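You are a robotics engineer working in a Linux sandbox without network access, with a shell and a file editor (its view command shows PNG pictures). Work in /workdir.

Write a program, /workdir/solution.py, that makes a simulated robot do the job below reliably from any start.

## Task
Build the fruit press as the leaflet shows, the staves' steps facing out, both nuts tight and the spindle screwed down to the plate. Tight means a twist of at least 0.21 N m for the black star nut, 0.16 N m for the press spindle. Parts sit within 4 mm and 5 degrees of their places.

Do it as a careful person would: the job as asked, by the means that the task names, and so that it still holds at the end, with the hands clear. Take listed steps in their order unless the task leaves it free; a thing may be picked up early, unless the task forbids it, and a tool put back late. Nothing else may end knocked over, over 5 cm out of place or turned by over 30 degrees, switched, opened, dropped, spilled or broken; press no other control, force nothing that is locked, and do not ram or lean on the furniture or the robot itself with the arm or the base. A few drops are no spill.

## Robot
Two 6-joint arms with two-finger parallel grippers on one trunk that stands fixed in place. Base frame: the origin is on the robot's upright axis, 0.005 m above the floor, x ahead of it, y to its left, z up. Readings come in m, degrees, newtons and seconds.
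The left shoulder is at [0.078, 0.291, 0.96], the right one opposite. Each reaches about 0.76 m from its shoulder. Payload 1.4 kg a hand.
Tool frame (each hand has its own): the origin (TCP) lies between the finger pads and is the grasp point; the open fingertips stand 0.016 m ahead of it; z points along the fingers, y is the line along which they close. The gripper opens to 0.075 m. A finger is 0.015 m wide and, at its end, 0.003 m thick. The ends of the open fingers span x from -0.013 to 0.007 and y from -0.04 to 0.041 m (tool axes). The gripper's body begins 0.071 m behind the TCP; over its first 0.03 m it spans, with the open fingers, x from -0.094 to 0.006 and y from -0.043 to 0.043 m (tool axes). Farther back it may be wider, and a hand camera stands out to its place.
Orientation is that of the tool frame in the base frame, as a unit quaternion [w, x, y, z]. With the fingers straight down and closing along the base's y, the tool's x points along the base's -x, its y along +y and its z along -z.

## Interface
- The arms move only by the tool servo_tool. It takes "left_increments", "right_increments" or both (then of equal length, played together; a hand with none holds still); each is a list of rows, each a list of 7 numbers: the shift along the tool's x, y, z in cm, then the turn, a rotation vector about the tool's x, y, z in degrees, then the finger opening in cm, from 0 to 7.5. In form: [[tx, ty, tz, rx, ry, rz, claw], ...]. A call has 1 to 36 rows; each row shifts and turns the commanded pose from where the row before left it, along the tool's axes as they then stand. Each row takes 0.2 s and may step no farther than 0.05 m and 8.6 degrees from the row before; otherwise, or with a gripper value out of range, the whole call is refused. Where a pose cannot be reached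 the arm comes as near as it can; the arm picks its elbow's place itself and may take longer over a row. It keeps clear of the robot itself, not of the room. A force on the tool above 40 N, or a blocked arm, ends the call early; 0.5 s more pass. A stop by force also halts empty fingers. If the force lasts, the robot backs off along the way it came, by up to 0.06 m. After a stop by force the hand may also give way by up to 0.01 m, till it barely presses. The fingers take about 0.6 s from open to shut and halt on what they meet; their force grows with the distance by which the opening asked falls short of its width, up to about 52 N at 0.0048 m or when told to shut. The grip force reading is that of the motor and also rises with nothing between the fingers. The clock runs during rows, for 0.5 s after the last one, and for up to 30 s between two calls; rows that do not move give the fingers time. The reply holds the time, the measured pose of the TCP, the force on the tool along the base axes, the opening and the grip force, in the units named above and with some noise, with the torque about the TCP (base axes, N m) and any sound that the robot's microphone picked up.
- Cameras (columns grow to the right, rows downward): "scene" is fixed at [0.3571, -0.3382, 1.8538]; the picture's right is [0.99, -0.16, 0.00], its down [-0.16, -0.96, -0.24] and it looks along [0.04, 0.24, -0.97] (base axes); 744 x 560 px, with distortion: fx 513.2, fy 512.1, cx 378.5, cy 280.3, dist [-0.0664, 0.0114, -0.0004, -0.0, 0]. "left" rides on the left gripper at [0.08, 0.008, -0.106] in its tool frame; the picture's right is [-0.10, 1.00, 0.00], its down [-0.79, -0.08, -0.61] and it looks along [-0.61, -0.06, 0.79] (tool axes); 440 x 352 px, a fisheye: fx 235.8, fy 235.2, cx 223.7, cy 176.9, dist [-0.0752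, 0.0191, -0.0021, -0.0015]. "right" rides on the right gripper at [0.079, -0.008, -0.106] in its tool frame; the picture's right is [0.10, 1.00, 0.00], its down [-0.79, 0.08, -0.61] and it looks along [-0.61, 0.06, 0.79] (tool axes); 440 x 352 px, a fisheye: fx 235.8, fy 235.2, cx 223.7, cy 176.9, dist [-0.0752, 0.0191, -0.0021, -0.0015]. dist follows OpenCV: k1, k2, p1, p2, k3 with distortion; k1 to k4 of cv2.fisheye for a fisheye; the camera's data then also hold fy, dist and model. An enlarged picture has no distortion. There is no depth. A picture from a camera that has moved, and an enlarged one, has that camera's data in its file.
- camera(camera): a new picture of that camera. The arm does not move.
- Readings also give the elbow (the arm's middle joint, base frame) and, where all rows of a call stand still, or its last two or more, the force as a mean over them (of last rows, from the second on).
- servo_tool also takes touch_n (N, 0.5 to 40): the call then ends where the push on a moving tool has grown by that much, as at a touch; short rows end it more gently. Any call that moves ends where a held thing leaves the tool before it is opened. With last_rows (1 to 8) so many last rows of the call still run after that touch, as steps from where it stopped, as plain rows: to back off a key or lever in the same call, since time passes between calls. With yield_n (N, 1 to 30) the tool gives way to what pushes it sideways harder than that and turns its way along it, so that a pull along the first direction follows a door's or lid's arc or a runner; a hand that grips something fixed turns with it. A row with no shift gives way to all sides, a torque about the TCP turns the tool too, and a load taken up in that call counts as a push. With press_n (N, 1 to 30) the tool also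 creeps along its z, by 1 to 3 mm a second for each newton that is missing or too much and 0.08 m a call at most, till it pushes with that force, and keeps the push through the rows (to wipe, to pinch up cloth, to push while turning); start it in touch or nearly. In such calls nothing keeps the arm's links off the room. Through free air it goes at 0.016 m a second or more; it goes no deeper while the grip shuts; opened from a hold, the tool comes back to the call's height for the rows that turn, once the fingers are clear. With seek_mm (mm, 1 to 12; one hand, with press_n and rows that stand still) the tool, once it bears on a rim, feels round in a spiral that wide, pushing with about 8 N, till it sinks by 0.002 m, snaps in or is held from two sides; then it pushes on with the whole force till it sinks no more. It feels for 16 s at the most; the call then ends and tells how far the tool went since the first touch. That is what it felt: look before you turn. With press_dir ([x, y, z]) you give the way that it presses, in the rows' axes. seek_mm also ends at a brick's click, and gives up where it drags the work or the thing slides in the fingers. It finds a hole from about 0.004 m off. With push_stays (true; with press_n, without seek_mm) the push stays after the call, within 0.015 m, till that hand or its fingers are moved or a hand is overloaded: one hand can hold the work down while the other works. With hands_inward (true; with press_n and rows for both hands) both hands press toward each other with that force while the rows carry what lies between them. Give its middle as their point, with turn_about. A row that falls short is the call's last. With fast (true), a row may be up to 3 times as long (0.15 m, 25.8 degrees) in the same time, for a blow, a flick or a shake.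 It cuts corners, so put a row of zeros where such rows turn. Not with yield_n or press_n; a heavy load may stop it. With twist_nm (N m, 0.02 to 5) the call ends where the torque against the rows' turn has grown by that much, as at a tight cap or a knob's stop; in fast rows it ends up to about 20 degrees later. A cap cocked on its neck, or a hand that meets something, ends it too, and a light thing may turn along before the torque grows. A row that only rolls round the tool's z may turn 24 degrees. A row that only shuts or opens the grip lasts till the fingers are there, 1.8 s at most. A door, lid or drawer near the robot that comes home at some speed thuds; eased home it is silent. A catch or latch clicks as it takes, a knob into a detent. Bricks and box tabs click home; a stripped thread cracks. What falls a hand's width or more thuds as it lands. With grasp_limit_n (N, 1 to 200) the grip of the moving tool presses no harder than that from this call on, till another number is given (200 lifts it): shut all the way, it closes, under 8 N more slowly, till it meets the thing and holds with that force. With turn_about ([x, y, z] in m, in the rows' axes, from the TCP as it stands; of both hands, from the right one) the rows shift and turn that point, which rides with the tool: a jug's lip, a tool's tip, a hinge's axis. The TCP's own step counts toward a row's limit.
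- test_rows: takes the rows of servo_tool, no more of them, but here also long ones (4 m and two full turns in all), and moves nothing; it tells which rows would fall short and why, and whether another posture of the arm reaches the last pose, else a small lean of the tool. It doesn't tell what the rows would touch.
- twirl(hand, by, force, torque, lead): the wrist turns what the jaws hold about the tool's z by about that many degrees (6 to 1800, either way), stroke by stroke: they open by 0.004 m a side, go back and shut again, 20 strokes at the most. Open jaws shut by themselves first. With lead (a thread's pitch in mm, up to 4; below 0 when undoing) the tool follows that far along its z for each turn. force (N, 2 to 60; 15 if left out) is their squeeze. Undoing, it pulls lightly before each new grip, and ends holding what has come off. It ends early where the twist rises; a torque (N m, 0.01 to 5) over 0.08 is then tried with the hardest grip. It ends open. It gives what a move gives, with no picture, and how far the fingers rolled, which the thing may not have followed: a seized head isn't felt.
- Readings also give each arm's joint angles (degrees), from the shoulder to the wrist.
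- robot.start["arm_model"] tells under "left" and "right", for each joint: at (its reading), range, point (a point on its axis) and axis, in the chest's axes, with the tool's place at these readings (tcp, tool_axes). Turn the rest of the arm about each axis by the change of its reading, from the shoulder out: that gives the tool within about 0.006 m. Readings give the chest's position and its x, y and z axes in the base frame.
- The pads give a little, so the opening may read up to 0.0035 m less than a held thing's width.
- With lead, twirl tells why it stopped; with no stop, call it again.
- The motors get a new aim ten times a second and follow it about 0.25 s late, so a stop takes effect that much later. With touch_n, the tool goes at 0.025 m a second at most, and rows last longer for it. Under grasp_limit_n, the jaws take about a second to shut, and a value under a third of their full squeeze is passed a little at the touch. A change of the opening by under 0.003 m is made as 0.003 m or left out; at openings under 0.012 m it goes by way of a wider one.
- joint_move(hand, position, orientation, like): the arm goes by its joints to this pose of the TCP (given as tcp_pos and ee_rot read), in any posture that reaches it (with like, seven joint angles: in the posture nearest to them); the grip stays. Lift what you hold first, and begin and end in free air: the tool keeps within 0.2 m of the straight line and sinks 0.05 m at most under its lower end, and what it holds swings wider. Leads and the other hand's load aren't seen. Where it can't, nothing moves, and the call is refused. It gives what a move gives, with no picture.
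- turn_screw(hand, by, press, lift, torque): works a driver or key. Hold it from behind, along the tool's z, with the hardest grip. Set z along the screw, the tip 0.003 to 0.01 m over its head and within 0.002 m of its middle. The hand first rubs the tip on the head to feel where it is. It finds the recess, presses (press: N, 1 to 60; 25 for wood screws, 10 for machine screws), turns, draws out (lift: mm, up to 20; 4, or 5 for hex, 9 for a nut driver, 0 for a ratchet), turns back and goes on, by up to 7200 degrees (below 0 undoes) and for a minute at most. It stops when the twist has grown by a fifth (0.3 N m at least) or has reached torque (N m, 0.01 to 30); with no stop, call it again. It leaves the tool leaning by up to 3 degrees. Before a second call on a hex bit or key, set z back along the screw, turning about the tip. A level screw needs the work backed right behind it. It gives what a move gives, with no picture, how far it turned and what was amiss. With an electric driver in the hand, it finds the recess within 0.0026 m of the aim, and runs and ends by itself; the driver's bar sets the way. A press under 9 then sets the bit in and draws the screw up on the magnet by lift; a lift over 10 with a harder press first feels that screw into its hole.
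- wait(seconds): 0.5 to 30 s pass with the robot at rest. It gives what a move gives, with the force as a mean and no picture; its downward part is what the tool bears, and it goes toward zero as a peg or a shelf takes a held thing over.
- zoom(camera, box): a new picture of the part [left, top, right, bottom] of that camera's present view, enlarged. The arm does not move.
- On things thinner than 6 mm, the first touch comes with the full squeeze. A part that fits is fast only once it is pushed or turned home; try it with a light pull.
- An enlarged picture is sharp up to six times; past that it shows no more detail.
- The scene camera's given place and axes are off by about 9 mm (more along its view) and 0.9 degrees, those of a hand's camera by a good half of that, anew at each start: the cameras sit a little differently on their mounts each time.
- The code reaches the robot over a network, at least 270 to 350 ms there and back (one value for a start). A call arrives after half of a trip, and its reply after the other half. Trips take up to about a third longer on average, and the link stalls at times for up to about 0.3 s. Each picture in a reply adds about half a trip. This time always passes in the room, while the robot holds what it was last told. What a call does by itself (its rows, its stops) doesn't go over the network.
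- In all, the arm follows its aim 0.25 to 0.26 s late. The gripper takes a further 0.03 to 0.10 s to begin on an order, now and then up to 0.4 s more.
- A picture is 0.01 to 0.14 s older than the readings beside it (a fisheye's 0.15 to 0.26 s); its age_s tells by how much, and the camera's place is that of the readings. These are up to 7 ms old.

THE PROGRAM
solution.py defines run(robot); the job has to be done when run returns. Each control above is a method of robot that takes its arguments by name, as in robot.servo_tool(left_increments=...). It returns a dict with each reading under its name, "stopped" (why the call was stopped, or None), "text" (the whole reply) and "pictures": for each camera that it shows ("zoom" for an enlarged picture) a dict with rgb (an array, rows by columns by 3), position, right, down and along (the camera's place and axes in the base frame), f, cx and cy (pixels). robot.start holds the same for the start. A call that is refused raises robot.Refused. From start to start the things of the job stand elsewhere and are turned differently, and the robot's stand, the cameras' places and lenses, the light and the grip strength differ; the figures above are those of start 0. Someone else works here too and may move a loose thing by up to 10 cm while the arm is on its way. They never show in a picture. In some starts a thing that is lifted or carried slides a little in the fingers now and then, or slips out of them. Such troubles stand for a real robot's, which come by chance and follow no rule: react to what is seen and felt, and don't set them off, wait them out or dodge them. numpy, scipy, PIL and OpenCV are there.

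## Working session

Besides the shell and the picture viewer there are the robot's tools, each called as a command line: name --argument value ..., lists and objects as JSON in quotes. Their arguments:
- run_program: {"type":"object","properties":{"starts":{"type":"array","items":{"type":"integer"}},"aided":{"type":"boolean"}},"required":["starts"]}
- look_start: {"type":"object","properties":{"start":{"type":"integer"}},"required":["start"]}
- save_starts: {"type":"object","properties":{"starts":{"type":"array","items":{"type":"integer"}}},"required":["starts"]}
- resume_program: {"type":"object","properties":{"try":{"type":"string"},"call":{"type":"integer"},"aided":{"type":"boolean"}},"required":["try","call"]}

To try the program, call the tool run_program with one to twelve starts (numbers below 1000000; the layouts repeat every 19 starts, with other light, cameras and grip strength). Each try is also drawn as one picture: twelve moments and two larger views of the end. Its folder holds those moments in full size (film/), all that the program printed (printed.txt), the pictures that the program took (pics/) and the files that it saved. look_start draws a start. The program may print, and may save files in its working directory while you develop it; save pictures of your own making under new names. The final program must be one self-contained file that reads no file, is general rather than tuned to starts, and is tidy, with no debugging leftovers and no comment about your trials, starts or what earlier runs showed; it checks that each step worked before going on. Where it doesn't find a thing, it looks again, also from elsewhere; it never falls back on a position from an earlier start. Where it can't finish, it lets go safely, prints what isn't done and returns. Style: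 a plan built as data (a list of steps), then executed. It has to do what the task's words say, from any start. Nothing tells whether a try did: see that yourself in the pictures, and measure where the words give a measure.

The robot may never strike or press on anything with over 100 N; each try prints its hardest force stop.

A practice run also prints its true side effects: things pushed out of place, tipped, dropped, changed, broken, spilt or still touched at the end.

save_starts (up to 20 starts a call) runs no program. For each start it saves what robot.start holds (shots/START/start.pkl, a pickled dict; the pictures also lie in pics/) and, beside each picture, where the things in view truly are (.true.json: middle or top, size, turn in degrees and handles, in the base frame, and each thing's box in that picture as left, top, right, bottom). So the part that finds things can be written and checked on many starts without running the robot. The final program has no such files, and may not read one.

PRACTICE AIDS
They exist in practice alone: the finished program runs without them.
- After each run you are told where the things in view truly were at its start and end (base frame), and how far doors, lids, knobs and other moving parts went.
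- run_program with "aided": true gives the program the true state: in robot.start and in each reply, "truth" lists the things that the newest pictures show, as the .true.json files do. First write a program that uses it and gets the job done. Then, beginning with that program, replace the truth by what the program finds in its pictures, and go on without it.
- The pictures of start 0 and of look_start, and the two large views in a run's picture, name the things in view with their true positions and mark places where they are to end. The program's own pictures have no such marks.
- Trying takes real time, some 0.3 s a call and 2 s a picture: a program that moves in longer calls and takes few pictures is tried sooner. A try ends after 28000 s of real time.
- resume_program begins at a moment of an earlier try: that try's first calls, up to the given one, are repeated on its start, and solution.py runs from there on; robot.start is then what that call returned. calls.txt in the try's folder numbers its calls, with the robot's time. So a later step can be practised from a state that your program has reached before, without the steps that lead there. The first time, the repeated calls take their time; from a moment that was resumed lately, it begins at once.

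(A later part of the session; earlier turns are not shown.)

```bash
cd /workdir && cat src/f_plan.py src/g_find.py
```

```text
# ---------------------------------------------------------------- planning

class Thing(Frame):
    """Something in the room."""

    def __init__(self, kind, T, parent):
        super().__init__(T, None, kind.mesh)
        self.kind, self.place, self.tight = kind, None, False
        self.put(T, parent)

    def off(self):
        """How far a part is from its place on the press, in the axes of that place."""
        return twist(inv(self.place.T) @ self.T)

    def skin(self):
        return apply(self.T, self.kind.skin)

    def centre(self):
        return apply(self.T, self.mesh.centre)

    def distance(self, points, within):
        """The distance of points from the thing, where that is less than `within`."""
        near = cdist([self.centre()], points)[0] < self.mesh.radius + within
        distance = within.copy()
        if near.any():
            distance[near] = self.kind.distance(apply(inv(self.T), points[near]))
        return distance


def room(points, obstacles, radius=0.0, enough=0.03):
    """The least gap between the obstacles and each set of balls."""
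    radius = np.broadcast_to(radius, points.shape[:-1]).ravel()
    distance = within = radius + enough
    for obstacle in obstacles:
        distance = np.minimum(distance, obstacle.distance(points.reshape(-1, 3), within))
    return (distance - radius).reshape(points.shape[:-1]).min(-1)


def clearance(arm, q, obstacles, opening=None):
    """The least gap round an arm in each posture: with what it holds, or empty at another opening."""
    chain = arm.chain(q)
    gap = room(arm.balls(chain, max(arm.width, arm.opening) if opening is None else opening), obstacles, BALL_RADIUS)
    if opening is None and arm.held:
        gap = np.minimum(gap, room(apply(chain[6] @ arm.held.local, arm.held.kind.skin), obstacles))
    return gap


def raised(arm, q, height):
    """A posture with the tool higher up, and otherwise much the same."""
    for _ in range(6):
        chain = arm.chain(q)
        J = jacobian(chain, chain[6, :3, 3]) * np.repeat([1, 0.1], 3)[:, None]
        q = np.clip(q + np.linalg.solve(J.T @ J + 4e-4 * np.eye(6), J[2] * height / 6), *(JOINT_RANGE + [[3 * DEG], [-3 * DEG]]))
    return q


def route(arm, goal, obstacles):
    """Waypoints in joint space that keep clear of the obstacles, or None."""
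    ends = np.array([arm.q, goal])
    tight = np.minimum(clearance(arm, ends, obstacles), 0.022) - 0.002
    if tight[1] < -0.006:
        return None
    span = np.array([0.5, 0.5, 0.4, 0.24, 0.17, 0.1])
    nodes = [*ends, *[raised(arm, q, h) for q in (*ends, ends.mean(0)) for h in (0.04, 0.09, 0.16, 0.26)]]
    rng = np.random.default_rng(0)
    for extra, slope, wide in ((0, 0.2, 0.02), (0, 0.03, 0.02), (40, 0.03, 0.016), (40, 0, 0.008)):
        nodes += [nodes[k % 14] + rng.normal(0, 18 * DEG, 6) for k in range(extra)]
        points = np.array([q for k, q in enumerate(nodes) if k < 2 or (
            (q > JOINT_RANGE[0]).all() and (q < JOINT_RANGE[1]).all() and clearance(arm, q, obstacles) > 0.008)])
        cost = cdist(points * span, points * span) + 0.05
        known = set()
        while True:
            length, before = dijkstra(cost, indices=1, return_predecessors=True)
            if length[0] > 100:
                break
            way = [0]
            while way[-1] != 1:
                way.append(before[way[-1]])
            legs = [leg for leg in zip(way, way[1:]) if leg not in known]
            if not legs:
                return points[way[1:]]
            a, b = legs[0]
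            q = np.linspace(points[a], points[b], int(cost[a, b] / 0.012))
            needed = np.minimum((tight + slope * cdist(q * span, ends * span)).min(1), wide)
            if (clearance(arm, q, obstacles) < needed).any():
                cost[a, b] = cost[b, a] = 1000
            known.add((a, b))
    return None


def viewpoints(arm, target, obstacles, distances, rolls=(0,)):
    """Free postures from which the hand's camera sees a point beside its fingers, and where the camera then is."""
    heading, slant, distance, roll = grid(np.arange(0, 360, 15) * DEG, np.arange(10, 75, 12) * DEG, distances, rolls).T
    sight = tool_axes(heading, slant, roll * DEG)
    place = target - sight[:, :, 2] * distance[:, None]
    q = arm.solve(poses(place, sight @ rot(14 * DEG * Y)) @ pose(-arm.eye.frame.local[:3, 3]))
    easy = np.flatnonzero(awkwardness(q) < 0.8)
    free = easy[clearance(arm, q[easy], obstacles, WIDE_OPEN) > 0.025]
    return q[free], place[free]


KEY_BALLS = (BALL_LINK == 6) & ((BALL_PLACE[:, 2] > 0.014) | (BALL_PLACE[:, 0] > 0.08) | (BALL_PLACE[:, 2] < -0.17))
LIFT, LEAST_GAP = [pose(0.04 * Z)], 0.0012
Carry = namedtuple("Carry", "thing arm grasp to goal")


def rough_costs(world, kind, places):
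    """For each place of a part, the cost of each grasp with each arm, heeding only the joints and the table."""
    tools = places[:, None] @ kind.grasps
    costs = np.full((len(places), 2, len(kind.grasps)), np.inf)
    down = tools[..., 2, 2] < 0.2
    for k, arm in enumerate(world.arms):
        costs[:, k][down] = awkwardness(arm.solve(tools[down]))
    some = np.isfinite(costs).any(1)
    low = np.zeros(some.shape, bool)
    low[some] = room(apply(tools[some], BALL_PLACE[KEY_BALLS]), [world.table], BALL_RADIUS[KEY_BALLS]) < 0
    return np.where(low[:, None], np.inf, costs + kind.costs)


def true_costs(world, kind, place, rough, gap, moves, obstacles):
    """The costs at one place, with the fingers `gap` off the part and room for the given moves from there."""
    costs = np.full(rough.shape, np.inf)
    others = [thing for thing in obstacles if thing is not world.table]
    for k, arm in enumerate(world.arms):
        some = np.flatnonzero(np.isfinite(rough[k]))
        q = arm.solve(np.array([UPRIGHT, *moves])[:, None] @ place @ kind.grasps[some])
        cost = awkwardness(q).max(0) + kind.costs[some]
        some, q, cost = some[cost < np.inf], q[:, cost < np.inf], cost[cost < np.inf]
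        balls = arm.balls(arm.chain(q), np.minimum(kind.widths[some] + 2 * gap, WIDE_OPEN))
        spare = room(balls, others, BALL_RADIUS, 0.01).min(0)
        clear = room(balls[0], [world.table, Thing(kind, place, None)], BALL_RADIUS, 0.01) > 0
        costs[k, some] = np.where(clear & (spare > 0), cost + 2 * (1 - spare / 0.01) ** 2, np.inf)
    return costs


def free_places(world, kind, obstacles):
    """Poses in which a part can be put down on the table for a while."""
    spots = apply(world.table.T, grid(np.arange(-0.32, 0.1, 0.035), np.arange(-0.56, 0.57, 0.035), [0.0]))
    reach = cdist(spots[:, :2], [arm.root.T[:2, 3] for arm in world.arms]).min(1)
    others = [thing for thing in obstacles if thing is not world.table]
    spare = room(spots[:, None] + 0.01 * Z, others, enough=0.13)
    chosen = []
    for k in np.argsort(np.abs(reach - 0.42) / 4 - spare):
        if 0.25 < reach[k] < 0.68 and spare[k] > 0.035 and all(norm(spots[k] - spot) > 0.045 for spot in chosen):
            chosen.append(spots[k])
    yaws = np.arange(0, 359 / kind.turns, 45 if kind.turns == 1 else 22.5) * DEG
    places = np.array([yawed(yaw, spot) @ rest for spot in chosen[:50] for yaw in yaws for rest in kind.rests[:3]]).reshape(-1, 4, 4)
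    skins = apply(places, kind.skin)
    on_top = (np.abs(apply(inv(world.table.T), skins)[..., :2]) < (0.345, 0.62)).all((1, 2))
    return places[on_top & (room(skins, others) > 0.015)]


def cheapest(starts, spots, goals):
    """The best way from a start to a goal by up to two spots: its cost, the rows that it uses and its first hold."""
    to_go = [goals.min(0)]
    for _ in range(2 if len(spots) else 0):
        to_go.append((spots + (spots + to_go[-1]).min(1, keepdims=True)).min(0) + 3)
    totals = starts + np.array(to_go)[:, None]
    hops, start, first = np.unravel_index(totals.argmin(), totals.shape)
    rows, hold = [start], first
    for onward in to_go[:hops][::-1]:
        spot = (spots[:, hold] + (spots + onward).min(1)).argmin()
        hold = (spots[spot] + onward).argmin()
        rows.append(len(starts) + spot)
    return totals.min(), rows + [len(starts) + len(spots) + goals[:, hold].argmin()], first


def plan_carry(world, parts, goals, moves, bias=0.0):
    """The first carry on the best way to bring one of some like parts to one of the goals, or None.

    `moves` lead from a goal to where the hand must also be able to go; `bias` is added to the goals' costs.
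    """
    kind, best = parts[0].kind, (np.inf, None)
    rest = [thing for thing in world.things if [thing] != parts]
    for by_table in (False, True):
        places = np.array([*[part.T for part in parts], *(free_places(world, kind, rest) if by_table else []), *goals])
        a, b = len(parts), len(places) - len(goals)
        costs, checked = rough_costs(world, kind, places) + 0.3, set()
        flat = costs.reshape(len(places), -1)
        for _ in range(120):
            total, rows, hold = cheapest(flat[:a], flat[a:b], flat[b:] + bias)
            if total == np.inf:
                break
            if checked.issuperset(rows):
                arm, grasp = divmod(hold, len(kind.grasps))
                carry = Carry(parts[rows[0]], world.arms[arm], grasp, places[rows[1]], rows[1] - b if len(rows) == 2 else None)
                LOG("  plan", kind.name, round(total, 2), rows, carry.arm.hand, grasp, "lean", round(LEANS[grasp % len(LEANS)] / DEG), len(checked))  # DEV
                best = min(best, (total, carry), key=lambda option: option[0])
                break
            for row in set(rows) - checked:
                obstacles = [thing for thing in world.things if thing is not parts[row]] if row < a else rest
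                gap, ways = (0.005, LIFT) if row < a else (0.012, LIFT) if row < b else (LEAST_GAP, moves)
                costs[row] = true_costs(world, kind, places[row], costs[row], gap, ways, obstacles)
                checked.add(row)
        if best[0] < 4.5:
            break
    return best[1]


def filling_costs(world, kind, places, moves):
    """The cost of filling all places, beginning with each: a part that is in can block the way to the next."""
    options = []
    for place, rough in zip(places, rough_costs(world, kind, places)):
        costs = true_costs(world, kind, place, rough, LEAST_GAP, moves, [t for t in world.things if t not in world.loose(kind)])
        option = []
        for arm, cost in zip(world.arms, costs):
            some = np.isfinite(cost) & (kind.costs < MAKESHIFT)
            balls = arm.balls(arm.chain(arm.solve(place @ kind.grasps[some])), kind.widths[some] + 2 * LEAST_GAP)
            spare = [room(balls, [Thing(kind, other, None)] * (other != place).any().item(), BALL_RADIUS, 0.01) for other in places]
            option.append(np.array([cost[some], *spare]))
        options.append(np.hstack(option))
    count = len(places)
    to_go = np.zeros(2 ** count)
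    for filled in range(2 ** count - 2, -1, -1):
        present = np.array([filled >> k & 1 for k in range(count)], bool)
        ways = []
        for k in np.flatnonzero(~present):
            spare = options[k][1:][present].min(0, initial=0.01)
            cost = np.where(spare > 0, options[k][0] + 2 * (1 - spare / 0.01) ** 2, np.inf)
            ways.append(cost.min(initial=50) + to_go[filled | 1 << k])
        to_go[filled] = min(ways)
    return np.array(ways)


# ---------------------------------------------------------------- finding things by their colours

CELL, CORNER, CELLS, BORDER = 0.004, np.array([0.0, -0.9]), (300, 450), 80


class Evidence:
    """What the colours in some views say of each place over the table, leaving out what known things explain."""

    def __init__(self, views, height):
        self.views, self.height, self.levels, self.looks = views, height, {}, []
        for view in views:
            looks = [likeness(view.colour, material) for material in range(len(LOOKS))]
            grey = np.clip(view.colour[..., 0] * 70 + 180, 0, 255).astype(np.uint8)
            ground = cv2.medianBlur(grey, 2 * int(0.012 * view.f / norm(view.camera.T[:3, 3] - view.on_level(view.size / 2, height))) + 3)
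            looks[STEEL] = np.minimum(cv2.blur(cv2.absdiff(grey, ground), (3, 3)) / np.float32(10), 1) * (1 - np.maximum(looks[WOOD], looks[RED]))
            looks[BLACK] = looks[GREY] = np.maximum(looks[BLACK], looks[GREY])
            self.looks.append(looks)
        self.open = [np.ones(view.size[::-1], np.float32) for view in views]
        for view in views:
            self.explain(view.blockers, [view])

    def explain(self, bodies, views):
        self.levels = {}
        for view, looks, unexplained in zip(self.views, self.looks, self.open):
            for body in (body for body in bodies if view in views and view.shows(body)):
                local = apply(inv(view.camera.T) @ body.T, body.mesh.points)
                corners = np.clip(view.pixels(local), -2e4, 2e4).astype(np.int32)[body.mesh.faces]
                ahead = local[body.mesh.faces, 2].min(1) > 0.005
                brush = np.ones((2 * int(0.002 * view.f / max(local[:, 2].mean(), 0.15)) + 3,) * 2, np.uint8)
                for material in np.unique(body.mesh.material):
                    mask = np.zeros(unexplained.shape, np.uint8)
                    for triangle in corners[ahead & (body.mesh.material == material)]:
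                        cv2.fillConvexPoly(mask, triangle, 1)
                    fits = 1 if material in (STEEL, WHITE) else cv2.dilate(looks[material], brush)
                    unexplained *= 1 - cv2.dilate(mask, brush) * fits

    def level(self, material, z):
        """For each cell, from -1 to 1, how much the place at height `z` over the table looks like a material."""
        key = material, round(z / 0.006)
        if key not in self.levels:
            total = np.zeros((*CELLS, 2), np.float32)
            cells = np.array([[0, CELL, CORNER[0]], [CELL, 0, CORNER[1]], [0, 0, self.height + key[1] * 0.006], [0, 0, 1]])
            for view, looks, unexplained in zip(self.views, self.looks, self.open):
                lens = np.array([[view.f, 0, view.middle[0], 0], [0, view.f, view.middle[1], 0], [0, 0, 1, 0]])
                total += cv2.warpPerspective(cv2.merge([(2 * looks[material] - 1) * unexplained, unexplained]),
                                             lens @ inv(view.camera.T) @ cells, CELLS[::-1], flags=cv2.WARP_INVERSE_MAP | cv2.INTER_LINEAR)
            self.levels[key] = np.pad(total[..., 0] / (total[..., 1] + 0.7), BORDER)
        return self.levels[key]

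    def votes(self, kind, T):
        """The places that should, and those just beside them that should not, look like a thing in a pose."""
        points, normals, materials = kind.samples
        own = apply(T, points)
        beside = own + 0.011 * unit((normals @ T[:3, :3].T + 0.1 * (own - own.mean(0))) * (1, 1, 0))
        outside = kind.distance(apply(inv(T), beside)) > 0.006
        for places, wanted, weight in ((own, materials, 1.0), (beside[outside], materials[outside], -0.4)):
            for place, material in zip(places, wanted):
                yield *np.round(place[:2] / CELL).astype(int) + BORDER, self.level(material, place[2]), weight / len(places)

    def score(self, kind, T):
        return float(sum(level[i, j] * weight for i, j, level, weight in self.votes(kind, shifted(T, -np.r_[CORNER, self.height]))))

    def candidates(self, kind, rests, count, table, yaws=None):
        """The likeliest poses of a kind of thing on the table, each with its score."""
        step = min(0.012 / kind.mesh.radius, 20 * DEG)
        options = [yawed(yaw) @ rest for rest in rests for yaw in (
            np.arange(0, 2 * np.pi / (kind.turns if rest[2, 2] > 0.99 else 1), step) if yaws is None else yaws)]
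        best, choice = np.full(CELLS, -np.inf, np.float32), np.zeros(CELLS, int)
        for number, T in enumerate(options):
            score = np.zeros(CELLS, np.float32)
            for i, j, level, weight in self.votes(kind, T):
                cv2.scaleAdd(level[i:i + CELLS[0], j:j + CELLS[1]], weight, score, score)
            choice[score > best] = number
            best = np.maximum(best, score)
        peaks = np.argwhere((best == ndimage.maximum_filter(best, 7)) & (best != 0))
        places = np.c_[CORNER + CELL * peaks, np.full(len(peaks), self.height)]
        order = np.argsort(-best[tuple(peaks.T)])
        order = order[(np.abs(apply(inv(table), places[order])[:, :2]) < (0.38, 0.66)).all(1)]
        return [(best[tuple(peaks[k])], shifted(options[choice[tuple(peaks[k])]], places[k])) for k in order[:count]]

    def table(self):
        """The pose of the table's top: the rectangle of its size that holds the most green."""
        green = cv2.resize(np.maximum(self.level(TABLE, 0), -0.05), None, fx=0.5, fy=0.5, interpolation=cv2.INTER_AREA)
        size = tuple(int(side / (2 * CELL)) for side in np.ptp(BENCH.mesh.points, axis=0)[1::-1])
        options = []
        for yaw in range(-70, 71):
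            M = cv2.getRotationMatrix2D((green.shape[1] / 2, green.shape[0] / 2), -yaw, 1)
            sums = cv2.blur(cv2.warpAffine(green, M, green.shape[::-1]), size, borderType=cv2.BORDER_CONSTANT)
            _, score, _, place = cv2.minMaxLoc(sums)
            cell = (cv2.invertAffineTransform(M) @ (*place, 1))[::-1] * 2 - BORDER
            options.append((score, yaw, (*(CORNER + CELL * cell), self.height)))
        _, yaw, place = max(options)
        return yawed(yaw * DEG, place)
```

```bash
cd /workdir && cat src/h_world.py
```

```text
# ---------------------------------------------------------------- what is known of the room

STOCK = [(RACK, 1), (BAR, 1), (PLATE, 1), (HOLDER, 1), (BLACK_HOOP, 1), (STAVE, 8), (CUP, 1), (STEEL_HOOP, 1),
         (SPINDLE, 1), (NUT, 2)]


class World:
    """The arms, cameras and things, with one joint belief about where they all are."""

    def __init__(self, robot):
        self.robot, self.belief = robot, Belief()
        self.arms = [Arm(robot, hand, self.belief) for hand in HANDS]
        self.eye = Eye(robot, "scene", Frame(camera_pose(robot.start["pictures"]["scene"])))
        self.belief.loosen(self.eye.frame, (7, 7, 14), 0.7)
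        self.level = Frame(pose(0.74 * Z))
        self.things = [Thing(TRUNK, pose(), None)]
        self.table = self.base = self.leaflet = None
        self.parking = {arm: self.parking_posture(arm) for arm in self.arms}

    def parking_posture(self, arm):
        """A folded posture, turned outward till the arm hides little from the scene camera."""
        postures = np.array([(yaw * np.sign(arm.root.T[1, 3]), -22, 100, 70, 0, 0) for yaw in (60, 80, 100, 115, 130)]) * DEG
        spots, lens = grid(np.linspace(0.25, 0.8, 8), np.linspace(-0.65, 0.55, 14), [0.75]), self.eye.frame.T[:3, 3]
        lines = (spots + np.linspace(0, 1, 25)[:, None, None] * (lens - spots)).reshape(-1, 3)
        hidden = [(cdist(lines, balls) < BALL_RADIUS).any(1).sum() for balls in arm.balls(arm.chain(postures), WIDE_OPEN)]
        return postures[np.argmin(hidden + 3 * np.arange(len(postures)))]

    def loose(self, kind):
        return [thing for thing in self.things if thing.kind is kind and thing.parent is self.level]

    def fitted(self, kind):
        return [thing for thing in self.things if thing.kind is kind and thing.parent is self.base]

    def other(self, arm):
        return self.arms[arm is self.arms[0]]

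    def obstacles(self, arm):
        return [thing for thing in self.things if thing is not arm.held]

    def move(self, arm, q, alone=False):
        """Bring an arm to a posture, parking the other one first if it is in the way."""
        other = self.other(arm)
        way = route(arm, q, [*self.obstacles(arm), Shadow(other)])
        if not alone and norm(other.q - self.parking[other]) > 0.1 and (way is None or clearance(arm, q, [Shadow(other, 0.04)]) < 0.01):
            self.move(other, self.parking[other], alone=True)
            way = route(arm, q, [*self.obstacles(arm), Shadow(other)])
        if way is None:
            raise Blocked(f"the {arm.hand} arm finds no free way")
        arm.travel(way)

    def move_any(self, options, alone=False):
        """Make the first of some moves (arm, posture) for which there is a way; gives its arm, or None."""
        for arm, q in itertools.islice(options, 8):
            with contextlib.suppress(Blocked):
                self.move(arm, q, alone)
                return arm
        return None

    def park(self):
        for arm in sorted(self.arms, key=lambda arm: -arm.tool.T[2, 3]):
            if norm(arm.q - self.parking[arm]) > 0.1:
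                self.move(arm, self.parking[arm])

    def pictures(self, eyes, points, margin=0.012):
        views = [view for view in (eye.at(points, margin) for eye in eyes) if view]
        for view in views:
            view.blockers = [body for arm in self.arms for body in arm.bodies]
        return views

    def frozen(self, views):
        """Make views independent of the arms' further moves."""
        blockers = [Frame(inv(self.level.T) @ body.T, self.level, body.mesh) for arm in self.arms for body in arm.bodies]
        for view in views:
            view.camera, view.blockers = Frame(inv(self.level.T) @ view.camera.T, self.level), blockers
        return views

    def look(self, eyes, bodies, reach=0.006, tries=1, regions=None):
        """Take pictures of some things and update the belief; gives how well the worst of them agrees."""
        regions = regions or [np.vstack([body.skin() for body in bodies])]
        views = [view for points in regions for view in self.pictures(eyes, points, 0.006 + reach)]
        return best_fit(self.belief, views, bodies, self.things, reach, tries)

    def hidden(self, target, place, blockers):
        """The share of the lines of sight to the surroundings of a point that are cut off."""
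        ends = target + 0.015 * np.array([X, Y, -X, -Y, Z, 3 * Z])[:, None]
        lines = ends + np.linspace(0.045, max(norm(place - target) - 0.06, 0.05), 30)[:, None] * unit(place - ends)
        return (room(lines, blockers, enough=0.005) < 0.002).mean()

    def peer(self, target, arms, distance, avoid=()):
        """Bring the camera of the handiest arm to where it looks down on a point, away from earlier viewpoints."""
        options = []
        for arm in arms:
            for q, place in zip(*viewpoints(arm, target, self.obstacles(arm), distance * np.array([1, 1.3, 1.7]), (-40, 0, 40))):
                way = unit(place - target)
                again = sum(np.exp(-norm(way - unit(old - target)) ** 2 / 0.3) for old in avoid)
                options.append((awkwardness(q) + 4 * norm(place - target) + 0.2 * norm(q - arm.q) + 3 * again - 3 * way[2], arm, q, place))
        options.sort(key=lambda option: option[0])
        return self.move_any((arm, q) for _, arm, q, place in options if self.hidden(target + 0.04 * Z, place, self.things) < 0.5)

    def watch(self, arm, target, postures=()):
        """Have the other hand's camera see where an arm works from the side; gives the cameras to use."""
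        other, own = self.other(arm), unit(arm.eye.frame.T[:3, 3] - target)
        blockers, busy = [*self.obstacles(arm), Shadow(arm, 0)], Shadow(arm, 0.06, postures)

        def cost(place):
            return 3 * (unit(place - target) @ own) ** 4 + 4 * norm(place - target)

        q, places = viewpoints(other, target, [*self.things, busy], (0.24, 0.3, 0.38, 0.48, 0.6), (-40, 0, 40))
        costs = np.array([cost(place) for place in places]) + 0.5 * awkwardness(q) + 0.05 * norm(q - other.q, axis=1)
        options = sorted((costs[k] + 3 * self.hidden(target, places[k], blockers), k) for k in np.argsort(costs)[:120])
        here = other.eye.frame.T[:3, 3]
        staying = cost(here) + 3 * self.hidden(target, here, blockers) - 0.5
        if not other.eye.faces(target) or clearance(other, other.q, [busy]) < -0.01:
            staying = np.inf
        moves = [(other, q[k]) for total, k in options[:7] if total < staying]
        self.move_any(moves + [(other, self.parking[other])] * bool(staying == np.inf), alone=True)
        LOG("  watch", staying, options[:1], norm(other.eye.frame.T[:3, 3] - target), unit(other.eye.frame.T[:3, 3] - target) @ own)  # DEV
        return [arm.eye, other.eye, self.eye]

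    def work_area(self, round_point=None, radius=0.24):
        points = apply(self.table.T, grid(np.linspace(-0.36, 0.15, 18), np.linspace(-0.64, 0.64, 44), [0.0, 0.09]))
        return points if round_point is None else points[norm((points - round_point)[:, :2], axis=1) < radius]

    def find_base(self):
        for arm in self.arms:
            arm.travel([raised(arm, arm.q, 0.1), self.parking[arm]])
        evidence = Evidence([self.eye.zoom((0, 0), self.eye.size)], self.level.T[2, 3])
        table, before, best = evidence.table(), self.belief.save(), (0, None)
        self.base = Thing(BASE, shifted(self.level.T, 1.8 * MM * Z), self.level)
        guesses = [guess for start in range(0, 360, 90)
                   for guess in evidence.candidates(BASE, [UPRIGHT], 2, table, (start + np.arange(0, 90, 7.5)) * DEG)]
        for _, T in sorted(guesses, key=lambda guess: -guess[0]):
            self.level.local = T
            self.belief.reset(self.level, (15, 15, 12), (0, 0, 5))
            before = self.belief.save()
            quality = self.look([self.eye], [self.base], 0.025, 2)
            best = max(best, (quality, self.belief.save()), key=lambda option: option[0])
            self.belief.restore(before)
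            if quality > GOOD_FIT:
                break
        if best[0] < POOR_FIT:
            raise Trouble("the press's base is nowhere to be seen")
        self.belief.restore(best[1])
        self.table = Thing(BENCH, shifted(table, (self.level.T - table)[2, 3] * Z), self.level)
        self.things += [self.base, self.table]
        views = self.frozen(evidence.views)
        yaws = bearing(table[:3, 0]) + np.arange(-130, -49, 5) * DEG
        guesses = [shifted(T, (self.level.T - T)[2, 3] * Z) for _, T in evidence.candidates(LEAFLET, [UPRIGHT], 3, table, yaws)]
        self.leaflet = max((self.try_pose(LEAFLET, T, views, 0.04) for T in guesses), key=lambda option: option[0].quality)[1]
        self.things.append(self.leaflet)

    def try_pose(self, kind, T, views, reach, tilt=0.0):
        """Fit a supposed thing to frozen views, leaving the belief alone."""
        thing, belief = Thing(kind, T, self.level), Belief()
        turn = min(reach / kind.mesh.radius / DEG, 25)
        belief.loosen(thing, (reach / MM, reach / MM, tilt), (tilt, tilt, turn), pose(thing.centre()))
        for view in views:
            belief.loosen(view.camera, 0, 0.05 / norm(view.camera.T[:3, 3] - T[:3, 3]))
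        return fit(belief, views, [thing], self.things, reach, 160)[thing], thing

    def missing(self, kind):
        return dict(STOCK)[kind] - sum(thing.kind is kind for thing in self.things)

    def seats(self, kind):
        """The poses in which a kind of part can stand in its rack or holder."""
        return [thing.T @ seat for thing in self.things for seat in SEATS.get((kind, thing.kind), ())]

    def fit_table(self, views):
        self.things.remove(self.table)
        self.table.local = self.try_pose(BENCH, self.table.T, views, 0.03)[1].local
        self.things.append(self.table)

    def clear_views(self, views, thing, most=6):
        """The views that show a supposed thing best, from different sides."""
        skin, options, chosen = thing.skin(), [], []
        for view in views:
            uv = view.project(skin)
            if view.inside(uv).mean() > 0.5:
                others = [body for body in (*self.things, *view.blockers) if body is not self.table and view.overlap(body, thing)]
                depth = apply(inv(view.camera.T), skin)[:, 2]
                shown = (view.inside(uv) & (Rendering(view, others).cast(uv)[1] > depth)).mean()
                options.append([shown * np.sqrt(min(view.f / depth.mean(), 2000)), unit(view.camera.T[:3, 3] - skin[0]), view])
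        while options and len(chosen) < most:
            options.sort(key=lambda option: option[0])
            _, way, view = options.pop()
            chosen.append(view)
            for option in options:
                option[0] *= 1 - 0.8 * np.exp(-norm(option[1] - way) ** 2 / 0.1)
        return chosen

    def recognise(self, kind, T, views, evidence):
        """Fit a supposed thing; gives its merit, from edges and colours, and the thing."""
        views = self.clear_views(views, Thing(kind, T, None))
        tilt = 0 if T[2, 2] > 0.99 else 6
        options = [self.try_pose(kind, T, views, 0.007, tilt)]
        for turn in (45, 90, 135) if kind is STAVE and not tilt else ():
            if max(result.quality for result, _ in options) < GOOD_FIT:
                options.append(self.try_pose(kind, T @ yawed(turn * DEG), views, 0.007))
        T = max(options, key=lambda option: option[0].quality)[1].T
        options = [self.try_pose(kind, T @ look_alike, views, 0.003, tilt) for look_alike in kind.look_alikes]
        result, thing = max(options, key=lambda option: option[0].quality)
        colour = evidence.score(kind, thing.T)
        LOG("   cand", kind.name, T[:3, 3], round(T[2, 2], 1), colour, *result)  # DEV
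        return (result.count > 25) * min(result.quality, (result.quality + colour) * 0.62), thing

    def take_stock(self, views, least=0.55):
        """Add the missing things that frozen views show."""
        evidence = Evidence(views, self.level.T[2, 3])
        evidence.explain([thing for thing in self.things if thing is not self.table], views)
        for fallen, (kind, _) in itertools.product((False, True), STOCK):
            while self.missing(kind):
                rests = kind.rests[1:] if fallen and kind.rests[1:] else [UPRIGHT]
                guesses = evidence.candidates(kind, rests, self.missing(kind) + 1 + fallen, self.table.T)
                guesses += [(evidence.score(kind, T), T) for T in self.seats(kind)]
                options, found = [], []
                for score, T in sorted(guesses, key=lambda guess: -guess[0]):
                    if score > 0.1:
                        options.append(self.recognise(kind, T, views, evidence))
                for merit, thing in sorted(options, key=lambda option: -option[0]):
                    solid = [other for other in self.things if other.kind not in (BENCH, LEAFLET) and (kind, other.kind) not in SEATS]
                    if merit > least and self.missing(kind) and room(np.vstack([thing.skin(), thing.centre()]), solid) > -0.003:
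                        found.append(thing)
                        self.things.append(thing)
                        self.belief.reset(thing, (1.5, 1.5, 0.3), (0, 0, 3), pose(thing.centre()))
                if not found:
                    break
                evidence.explain(found, views)

    def calibrate(self, arm):
        """Learn where a hand's camera sits and how far the joints' readings are off; gives views of the table."""
        for opening, reach in ((WIDE_OPEN, 0.014), (0.025, 0.004), (WIDE_OPEN, 0.003)):
            arm.grip(opening)
            tips = np.vstack([apply(finger.T, finger.mesh.points[:16]) for finger in arm.fingers])
            best_fit(self.belief, [arm.eye.at(tips, 0.015)], arm.fingers, [arm.tool], reach, 3 if reach > 0.01 else 1)
        target, seen, views = apply(self.base.T, (0, -0.01, 0.07)), [], []
        for attempt in range(10):
            q, place = viewpoints(arm, target, [*self.things, Shadow(self.other(arm), 0.04)], (0.33, 0.42, 0.52), (-50, 0, 50) if seen else (0,))
            high = arm.balls(arm.chain(q), WIDE_OPEN)[..., 2].min(1) > self.base.T[2, 3] + (0.24 if len(seen) > 2 else 0.28)
            q, place = q[high], place[high]
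            fresh = cdist(q * [1.5, 1, 1, 1.5, 1.5, 0.6], np.array(seen) * [1.5, 1, 1, 1.5, 1.5, 0.6]).min(1) if seen else -np.abs(q[:, 4:]).sum(1)
            self.move_any((arm, posture) for posture in q[np.argsort(awkwardness(q) + 2 * norm(place - target, axis=1) - fresh)])
            seen.append(arm.q)
            reach = np.clip(2 * self.belief.doubt(self.base, arm.eye.frame), 0.006, 0.05)
            quality = self.look([arm.eye], [self.base], reach, 8)
            LOG("  cal", arm.hand, arm.q / DEG, reach / MM, quality, arm.offsets() / DEG)  # DEV
            if attempt > 2 and quality > POOR_FIT:
                views.append(self.frozen(arm.eye.tiles(self.work_area(target, 0.36))))
            if len(views) == 3:
                return sum(views, [])
        raise Trouble(f"the {arm.hand} hand's camera does not recognise the base")

    def survey(self):
        self.find_base()
        views = []
        for arm in self.arms:
            views += self.calibrate(arm)
            side = np.sign((inv(self.table.T) @ arm.root.T)[1, 3] - (inv(self.table.T) @ self.other(arm).root.T)[1, 3])
            for aside in (0.2, 0.38):
                target = apply(self.table.T, (-0.2, (inv(self.table.T) @ self.base.T)[1, 3] + aside * side, 0.03))
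                if self.peer(target, [arm], 0.34):
                    views += self.frozen(arm.eye.tiles(self.work_area(target)))
            self.park()
        self.look([self.eye], [self.base])
        views += self.frozen(self.eye.tiles(self.work_area()))
        CHECKPOINT(self, "survey", views)  # DEV
        self.fit_table(views)
        self.take_stock(views)
```

```bash
cd /workdir && cat src/i_skills.py src/j_screw.py src/z_main.py
```

```text
# ---------------------------------------------------------------- handling the parts

def holding(arm, T):
    """The tool's pose when what it holds has the pose T."""
    return T @ inv(arm.held.local)


def roomiest_opening(world, arm, thing, T, width):
    """How far to open the fingers round a thing so that they stay clear of both it and its neighbours."""
    others = [other for other in world.things if other not in (thing, world.table)]
    q = arm.solve(np.array([T, shifted(T, 0.02 * Z)]))
    gaps = np.minimum(np.array([12, 9, 7, 5, 3, 1.8]) * MM, (WIDE_OPEN - width) / 2)
    return width + 2 * max(gaps, key=lambda gap: min(gap, clearance(arm, q, others, width + 2 * gap).min() + 0.001) + gap / 5)


def flat_axes(T):
    """Level axes, the second of which is the line along which the fingers close."""
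    closing = unit(T[:3, 1] * (1, 1, 0))
    return np.array([np.cross(closing, Z), closing, Z]).T


def take_hold(world, arm, thing, grasp, width, squeeze):
    """Shut the fingers on a thing, which then rides with the tool."""
    arm.grip(0, squeeze)
    LOG("  gripped", thing.kind.name, width / MM, arm.width / MM)  # DEV
    if not width - 0.0045 < arm.width < width + 0.003 or arm.width < 0.0004:
        arm.grip(width + 0.016)
        raise Trouble(f"the fingers did not close properly on the {thing.kind.name}")
    off = twist(inv(arm.tool.T) @ thing.T @ grasp) * (1, 0, 1, 0, 1, 0)
    thing.parent, thing.local, arm.held = arm.tool, pose(off[:3], off[3:]) @ inv(grasp), thing
    world.belief.reset(thing, (1.5, 0.4, 1.5), (0.7, 3, 0.7), arm.tool.T)


def pick_up(world, carry):
    thing, arm, kind = carry.thing, carry.arm, carry.thing.kind
    grasp, width = kind.grasps[carry.grasp], kind.widths[carry.grasp]
    arm.grip(roomiest_opening(world, arm, thing, thing.T @ grasp, width))
    world.move(arm, arm.solve(shifted(thing.T @ grasp, 0.04 * Z)))
    world.belief.loosen(thing, (2, 2, 0), (0, 0, 5), pose(thing.centre()))
    if world.look([arm.eye, world.eye], [thing], 0.007, 3) < POOR_FIT:
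        raise Trouble(f"the {kind.name} is not where it was")
    COMPARE(world, [thing])  # DEV
    axes, gap = flat_axes(thing.T @ grasp), (arm.opening - width) / 2 / MM
    arm.settle(shifted(thing.T @ grasp, 0.03 * Z), tolerance((3, gap / 3, 8), 2, axes))
    arm.glide(shifted(thing.T @ grasp, 0.002 * Z))
    world.look([arm.eye], [thing], 0.004)
    arm.settle(thing.T @ grasp, tolerance((2, 1.3, 1.6), 2, axes))
    take_hold(world, arm, thing, grasp, width, kind.squeeze)
    arm.lift()
    inspect(world, arm, [arm.eye, world.eye], [thing], 0.008)
    COMPARE(world, [thing])  # DEV
    LOG("  in hand", twist(thing.local @ grasp) / np.repeat([MM, DEG], 3))  # DEV


def may_have_slid(world, arm, share=1.0):
    world.belief.loosen(arm.held, share * np.array([1.5, 0.1, 1.5]), share * np.array([0.3, 3, 0.3]), arm.tool.T)


def inspect(world, arm, eyes, bodies, reach, share=1.0, regions=None):
    """See how the held thing sits in the fingers, allowing for ever larger slides."""
    before, best = world.belief.save(), (0, None)
    for share, reach, tries in ((share, reach, 2), (6, 0.018, 8)):
        may_have_slid(world, arm, share)
        best = max(best, (world.look(eyes, bodies, reach, tries, regions), world.belief.save()), key=lambda option: option[0])
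        world.belief.restore(before)
        if best[0] > GOOD_FIT - 0.05:
            break
    if best[0] < POOR_FIT:
        raise Trouble(f"the {arm.held.kind.name} does not sit in the fingers")
    world.belief.restore(best[1])


def let_go(world, arm, T, parent):
    """Open the fingers, taking the held thing to be at T from now on."""
    thing = arm.held
    opening = roomiest_opening(world, arm, thing, arm.tool.T, arm.width + 0.001)
    thing.put(T, parent)
    arm.held = None
    arm.relax()
    arm.grip(opening)
    world.belief.reset(thing, (1.5, 1.5, 0.3), (0, 0, 3), pose(thing.centre()))


def put_down(world, arm, T):
    world.move(arm, arm.solve(holding(arm, shifted(T, 0.04 * Z))))
    thing = arm.held
    inspect(world, arm, [arm.eye, world.eye], [thing], 0.008)
    arm.glide(holding(arm, shifted(T, 0.01 * Z)))
    arm.settle(holding(arm, shifted(T, 0.008 * Z)), tolerance(4, (1, 1, 3)), thing.local[:3, 3])
    arm.glide(shifted(arm.tool.T, (T[2, 3] - thing.T[2, 3] - 0.007) * Z), 0.003, learn=False)
    let_go(world, arm, shifted(T, (thing.T - T)[:3, 3] * (1, 1, 0)), world.level)
    arm.lift()
    if world.look([arm.eye, world.eye], [thing], 0.006, 2) < POOR_FIT:
        raise Trouble(f"the {thing.kind.name} did not stay where it was put")
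    COMPARE(world, [thing])  # DEV


def fetch(world, kind, places, shifts, bias=0.0):
    """Bring a part to the first of some shifts from one of its places, held so that it can go to all of them."""
    moves = [pose(world.base.T[:3, :3] @ shift) for shift in shifts]
    bias = np.reshape(bias, (-1, 1)) + np.tile(np.where(kind.costs < MAKESHIFT, 0, np.inf), 2)
    for _ in range(6):
        carry = plan_carry(world, world.loose(kind), world.base.T @ places, moves, bias)
        if carry is None:
            raise Trouble(f"no hand can bring the {kind.name} to its place")
        pick_up(world, carry)
        if carry.goal is not None:
            carry.thing.place = Frame(places[carry.goal], world.base)
            fitting = Fitting(world, carry.arm, carry.thing)
            fitting.come(fitting.tool_at(shifts[0]))
            return fitting
        put_down(world, carry.arm, carry.to)
    raise Trouble(f"the {kind.name} does not come to hand")


def sits_well(thing, mm=3.5, degrees=4.5):
    off = thing.off()
    return norm(off[:3]) < mm * MM and norm(off[3:] * (1, 1, thing.kind.turns < 8)) < degrees * DEG


class Fitting:
    """A hand at work on a part at its place on the press, watched by all cameras."""

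    def __init__(self, world, arm, thing):
        self.world, self.arm, self.thing, self.off = world, arm, thing, thing.off
        self.eyes = [arm.eye, world.eye]

    def come(self, T, postures=()):
        world, arm = self.world, self.arm
        world.move(arm, arm.solve(T))
        self.eyes = world.watch(arm, self.thing.T[:3, 3] - 0.02 * Z, postures)
        world.belief.loosen(world.base, (0.3, 0.3, 0), (0, 0, 0.1))
        self.look(0.008)

    def tool_at(self, shift):
        return holding(self.arm, self.world.base.T @ shifted(self.thing.place.local, shift))

    def look(self, reach, slide=1.0):
        thing, world = self.thing, self.world
        near = np.vstack([thing.kind.skin * (1.1, 1.1, 0.9), thing.kind.skin - 0.025 * Z, 0.045 * np.array([X, Y, -X, -Y])])
        regions = [near[near[:, 0] * side > 0.03] for side in (-1, 1)] if thing.kind is BAR else [near]
        regions = [apply(thing.T, points) for points in regions]
        bodies = [thing, *(world.fitted(BAR) if thing.kind is SPINDLE else [world.base])]
        if self.arm.held:
            inspect(world, self.arm, self.eyes, bodies, reach, slide, regions)
        elif world.look(self.eyes, bodies, reach, 3, regions) < POOR_FIT:
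            raise Trouble(f"the {thing.kind.name} is not where it should be")
        LOG("  seen", self.off() / np.repeat([MM, DEG], 3), world.belief.doubt(thing, bodies[1]) / MM)  # DEV
        COMPARE(world, [thing])  # DEV

    def line_up(self, height, mm, degrees):
        """Hold the part just over a height, so that a dip of the shoulder alone brings it there in line."""
        arm = self.arm
        arm.glide(self.tool_at((height + 0.008) * Z))
        for attempt in range(4):
            foot = self.thing.local[:3, 3]
            way, lift = arm.swing(foot)
            weight = tolerance((mm, mm, 2.5), degrees, np.array([X, Y, way]).T)
            over = arm.chain(arm.toward(self.tool_at(height * Z)) + 0.005 * lift)[6] @ inv(arm.chain(arm.q)[6]) @ arm.tool.T
            if attempt and norm(weight @ arm.miss(over, foot)) < 1.5:
                break
            arm.settle(over, weight, foot)
            self.look(0.003, 0.1)

    def dip(self, height):
        """Lower the part to a height with the shoulder alone, which keeps it from wandering."""
        for extra in (0.002, 0.006):
            if self.off()[2] > height + 0.002:
                lift = self.arm.swing(self.thing.local[:3, 3])[1]
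                self.arm.follow(self.arm.q - np.linspace(0.002, self.off()[2] - height + extra, 7)[:, None] * lift, learn=False)
                LOG("  dipped", self.off() / np.repeat([MM, DEG], 3))  # DEV

    def work_down(self, height):
        """Lower the part to a height, circling a little where it catches; gives whether it got there."""
        caught = 0
        while caught < 4:
            before = self.off()[2]
            self.arm.glide(self.tool_at(max(before - 0.02, height - 0.002 - 0.003 * caught) * Z), 0.003, False, 0.0018 * caught)
            LOG("  pushed", caught, self.off() / np.repeat([MM, DEG], 3))  # DEV
            self.look(0.006)
            if self.off()[2] < height + 0.0028:
                return True
            caught = caught + 1 if self.off()[2] > before - 0.005 else 0
        return False

    def lower(self, gates, degrees, end=0.0):
        """Bring the part down through some narrow gates, each a height and the play there (mm)."""
        for _ in range(5):
            for height, mm in gates:
                self.line_up(height * MM, mm, degrees)
                self.dip(max((height - 7) * MM, end))
            if self.work_down(end):
                return
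            self.arm.glide(self.tool_at((gates[0][0] + 15) * MM * Z), 0.004, False)
            self.look(0.008)
        raise Trouble(f"the {self.thing.kind.name} does not go into its place")

    def release(self, height=0.0):
        world, thing, off = self.world, self.thing, self.off()
        let_go(world, self.arm, thing.place.T @ yawed(off[5], (*off[:2], height)), world.base)
        world.belief.reset(thing, 1, (1, 1, 2))

    def leave(self):
        """Set the part right within its play and let go of it; take it again if it doesn't stay so."""
        arm, thing = self.arm, self.thing
        for again in (True, True, False):
            for _ in range(3):
                if norm(self.off()[:2]) > 0.0016 or not sits_well(thing, degrees=2.5):
                    arm.settle(self.tool_at(0.0012 * Z), tolerance((0.8, 0.8, 1.2), 1.2), thing.local[:3, 3], 5)
                    self.look(0.003, 0.3)
            grasp, width = inv(thing.local), arm.width
            self.release()
            self.look(0.005)
            if sits_well(thing, 2.8, 3.5) or not again:
                break
            take_hold(self.world, arm, thing, grasp, width, thing.kind.squeeze)
            self.look(0.005)
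        arm.lift()


def free_places_of(world, step):
    taken = [thing.place.local[:3, 3] for thing in world.fitted(step.kind)]
    return np.array([T for T in step.places if all(norm(place - T[:3, 3]) > 0.03 for place in taken)])


def insert(world, step, bias=0.0):
    fitting = fetch(world, step.kind, free_places_of(world, step), [(step.gates[0][0] + 25) * MM * Z], bias)
    fitting.lower(step.gates, step.degrees)
    fitting.leave()


def insert_stave(world, step):
    costs = filling_costs(world, STAVE, world.base.T @ free_places_of(world, step), LIFT)
    insert(world, step, costs - costs.min())


def slide_in(world, step):
    """Set the part down before its place and push it in."""
    before = -0.024 * Y
    fitting = fetch(world, step.kind, step.places, [before + 0.04 * Z, before])
    arm = fitting.arm
    arm.glide(fitting.tool_at(before + 0.006 * Z))
    arm.settle(fitting.tool_at(before + 0.003 * Z), tolerance(2, 2), fitting.thing.local[:3, 3])
    for push in (0.002, 0.004, 0.006, 0.008):
        arm.glide(fitting.tool_at(push * (Y - Z)), 0.003, learn=False)
        fitting.look(0.005)
        if norm(fitting.off()[:3]) < 0.0028:
            break
    fitting.leave()


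# ---------------------------------------------------------------- screwing: the leaning hand swings round like a spanner

FLAT = 45 * DEG


def on_axis(thing, height, yaw):
    return thing.place.T @ yawed(yaw, np.multiply.outer(height, Z))


def swing_costs(world, arm, thing, tools, *shadows):
    q, others = arm.solve(tools), [other for other in (*world.things, *shadows) if other is not thing]
    return np.where(clearance(arm, q, others, thing.kind.widths[0] + 0.016) > 0.001, awkwardness(q), np.inf)


def best_swing(world, thing):
    """The arm, the grasp and the range of yaws that give the longest strokes."""
    yaws, options = np.arange(0, 540, 5) * DEG, []
    for arm, grasp in itertools.product(world.arms, thing.kind.grasps[4:len(LEANS)]):
        cost = np.max([swing_costs(world, arm, thing, on_axis(thing, z, yaws) @ grasp) for z in (0, thing.off()[2] + 0.02)], 0)
        for count in (10, 19, 28):
            worst = np.lib.stride_tricks.sliding_window_view(cost, count).max(1)
            options.append((worst.min() + 25 / count, arm, grasp, *yaws[worst.argmin() + np.array([0, count - 1])]))
    cost, *swing = min(options, key=lambda option: option[0])
    LOG("  swing", cost, swing[0].hand, np.degrees(np.arccos(-swing[1][2, 2])), swing[2] / DEG, swing[3] / DEG)  # DEV
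    if cost == np.inf:
        raise Trouble(f"no hand has room to turn the {thing.kind.name}")
    return swing


def stroke(arm, thing, angle, pitch=0.0, press=0.0):
    """Turn the tool about a part's thread, following its pitch (mm)."""
    axis = thing.place.T
    yaws = np.linspace(0, angle, int(abs(angle) / (6.5 * DEG)) + 2)
    yaws = np.r_[yaws[1] / 2, yaws[1:-1], angle - yaws[1] / 2, angle - yaws[1] / 5, angle]
    path = arm.toward(on_axis(thing, yaws * pitch * MM / (2 * np.pi), yaws) @ inv(axis) @ arm.tool.T)
    arm.follow(path, False, np.array([arm.strain(-press * Z, (0, 0, 0), q) for q in path]))


def start_thread(world, step):
    """Set the part on its thread and give it a first turn."""
    (entry, play), = step.gates
    fitting = fetch(world, step.kind, free_places_of(world, step), [(entry + 25) * MM * Z, (step.thread - 3) * MM * Z])
    arm, thing = fitting.arm, fitting.thing
    for _ in range(6):
        fitting.line_up(entry * MM, play, step.degrees)
        fitting.dip(max(entry - 6, step.thread - 0.6) * MM)
        if entry - 6 > step.thread:
            fitting.work_down(step.thread * MM)
        fitting.look(0.004)
        yaws = -np.arange(0, 65, 5) * DEG
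        usable = swing_costs(world, arm, thing, holding(arm, on_axis(thing, thing.off()[2], yaws)), Shadow(world.other(arm), 0.04)) < 3
        stroke(arm, thing, yaws[max(np.cumprod(usable).sum() - 1, 1)], step.pitch, press=2)
        fitting.look(0.004)
        if thing.off()[2] < (step.thread + 1.6) * MM and norm(thing.off()[:2]) < 0.0018:
            fitting.release(thing.off()[2])
            fitting.look(0.004)
            return arm.lift(0.025)
        arm.glide(fitting.tool_at((entry + 12) * MM * Z), 0.004, False)
        fitting.look(0.008)
    raise Trouble(f"the {thing.kind.name} does not take its thread")


def tighten(world, step):
    """Turn a started part down, stroke by stroke, till it holds back well over the torque asked.

    The squeeze is limited so that the fingers slip, or are pried apart by the flats, before the thread is overloaded.
    """
    thing = next(thing for thing in world.fitted(step.kind) if not thing.tight)
    arm, grasp, low, high = best_swing(world, thing)
    fitting, width, pitch = Fitting(world, arm, thing), thing.kind.widths[0], step.pitch * MM

    def next_hold():
        yaw = high + wrap(thing.off()[5] - high + 15 * DEG, FLAT) - 15 * DEG
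        return on_axis(thing, thing.off()[2], yaw) @ grasp

    def still_to_swing():
        return wrap(bearing((inv(thing.place.T) @ arm.tool.T @ inv(grasp))[:3, 0]) - low)

    arm.grip(width + 0.016)
    fitting.come(shifted(next_hold(), 0.02 * Z), arm.solve(on_axis(thing, thing.off()[2] / 2, np.linspace(low, high, 5)) @ grasp))
    arm.glide(next_hold())
    reckoned = thing.off()[2]
    for count in range(70):
        arm.settle(next_hold(), tolerance((3, 3, 2), (3, 3, 6)))
        arm.regain()
        arm.grip(0, np.clip(1 - reckoned / pitch / 2, 0.5, 1.8) / width)
        if abs(arm.width - width) > 0.004:
            raise Trouble(f"the fingers did not close properly on the {thing.kind.name}")
        height, rest, narrowest = thing.off()[2], still_to_swing(), arm.width
        while rest > DEG and not thing.tight:
            angle = min(max((reckoned / pitch - 0.35) * 2 * np.pi, 11 * DEG), rest)
            stroke(arm, thing, -angle, step.pitch, press=2 * (count < 2))
            advance = angle / (2 * np.pi) * pitch
            rest, height, reckoned, narrowest = rest - angle, height - advance, reckoned - advance, min(narrowest, arm.width)
            thing.tight = height < 0.002 and (arm.torque[2] > step.torque + 0.18 or arm.width > narrowest + 0.0011)
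            LOG("  stroke", count, angle / DEG, height / MM, reckoned / MM, arm.torque, arm.width / MM)  # DEV
        thing.put(on_axis(thing, height, low + still_to_swing()), world.base)
        world.belief.reset(thing, (0.3, 0.3, 1), (0.3, 0.3, 3))
        arm.grip(width + 0.016)
        if thing.tight:
            arm.lift(0.025)
            world.belief.loosen(world.base, (1, 1, 0), (0, 0, 1))
            return fitting.look(0.004)
        stroke(arm, thing, high - low - still_to_swing())
        if count % 3 == 0:
            fitting.look(0.003)
            reckoned += (thing.off()[2] - reckoned) / 2
            if thing.off()[2] > reckoned + 0.002:
                break
    raise Trouble(f"the {thing.kind.name} does not get tight")


# ---------------------------------------------------------------- the job

Step = namedtuple("Step", "what skill kind count places gates degrees thread pitch torque", defaults=(None, 1, None, (), 1.5, 0, 0, 0))


def turned(count, *place, first=0):
    """Poses at a place on the press (mm), evenly turned."""
    return yawed((first + np.arange(count) * 360 / count) * DEG, np.array(place) * MM)


POCKETS = turned(8, 0, 0, 0) @ pose(np.array([0, 58.5, 60]) * MM)
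POST_ENDS = np.vstack([turned(24, x, 0, 194) for x in (-102, 102)])
PLAN = [
    Step("the cup under the spout", slide_in, CUP, 1, turned(24, 0, -115, 14.2)),
    *[Step(f"stave {k} in its pocket, step outward", insert_stave, STAVE, k, POCKETS, [(16, 0.7)]) for k in range(1, 9)],
    Step("the black hoop round the staves' feet", insert, BLACK_HOOP, 1, turned(2, 0, 0, 76, first=90), [(79, 2), (57, 0.9)]),
    Step("the steel hoop on the staves' steps", insert, STEEL_HOOP, 1, turned(2, 0, 0, 133, first=90), [(22, 1.3)]),
    Step("the plate in the basket", insert, PLATE, 1, turned(24, 0, 0, 76), [(79, 1.3)]),
    Step("the crossbar on the posts", insert, BAR, 1, turned(2, 0, 0, 178), [(27, 0.7)], (1, 1, 0.4)),
    Step("the first nut on its thread", start_thread, NUT, 1, POST_ENDS, [(11, 0.7)], thread=7.6, pitch=1.25),
    Step("the first nut tight", tighten, NUT, 1, pitch=1.25, torque=0.21),
    Step("the second nut on its thread", start_thread, NUT, 2, POST_ENDS, [(11, 0.7)], thread=7.6, pitch=1.25),
    Step("the second nut tight", tighten, NUT, 2, pitch=1.25, torque=0.21),
    Step("the spindle in its thread", start_thread, SPINDLE, 1, turned(24, 0, 0, 173), [(27, 0.9)], thread=16.8, pitch=4),
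    Step("the spindle tight on the plate", tighten, SPINDLE, 1, pitch=4, torque=0.16),
]
```

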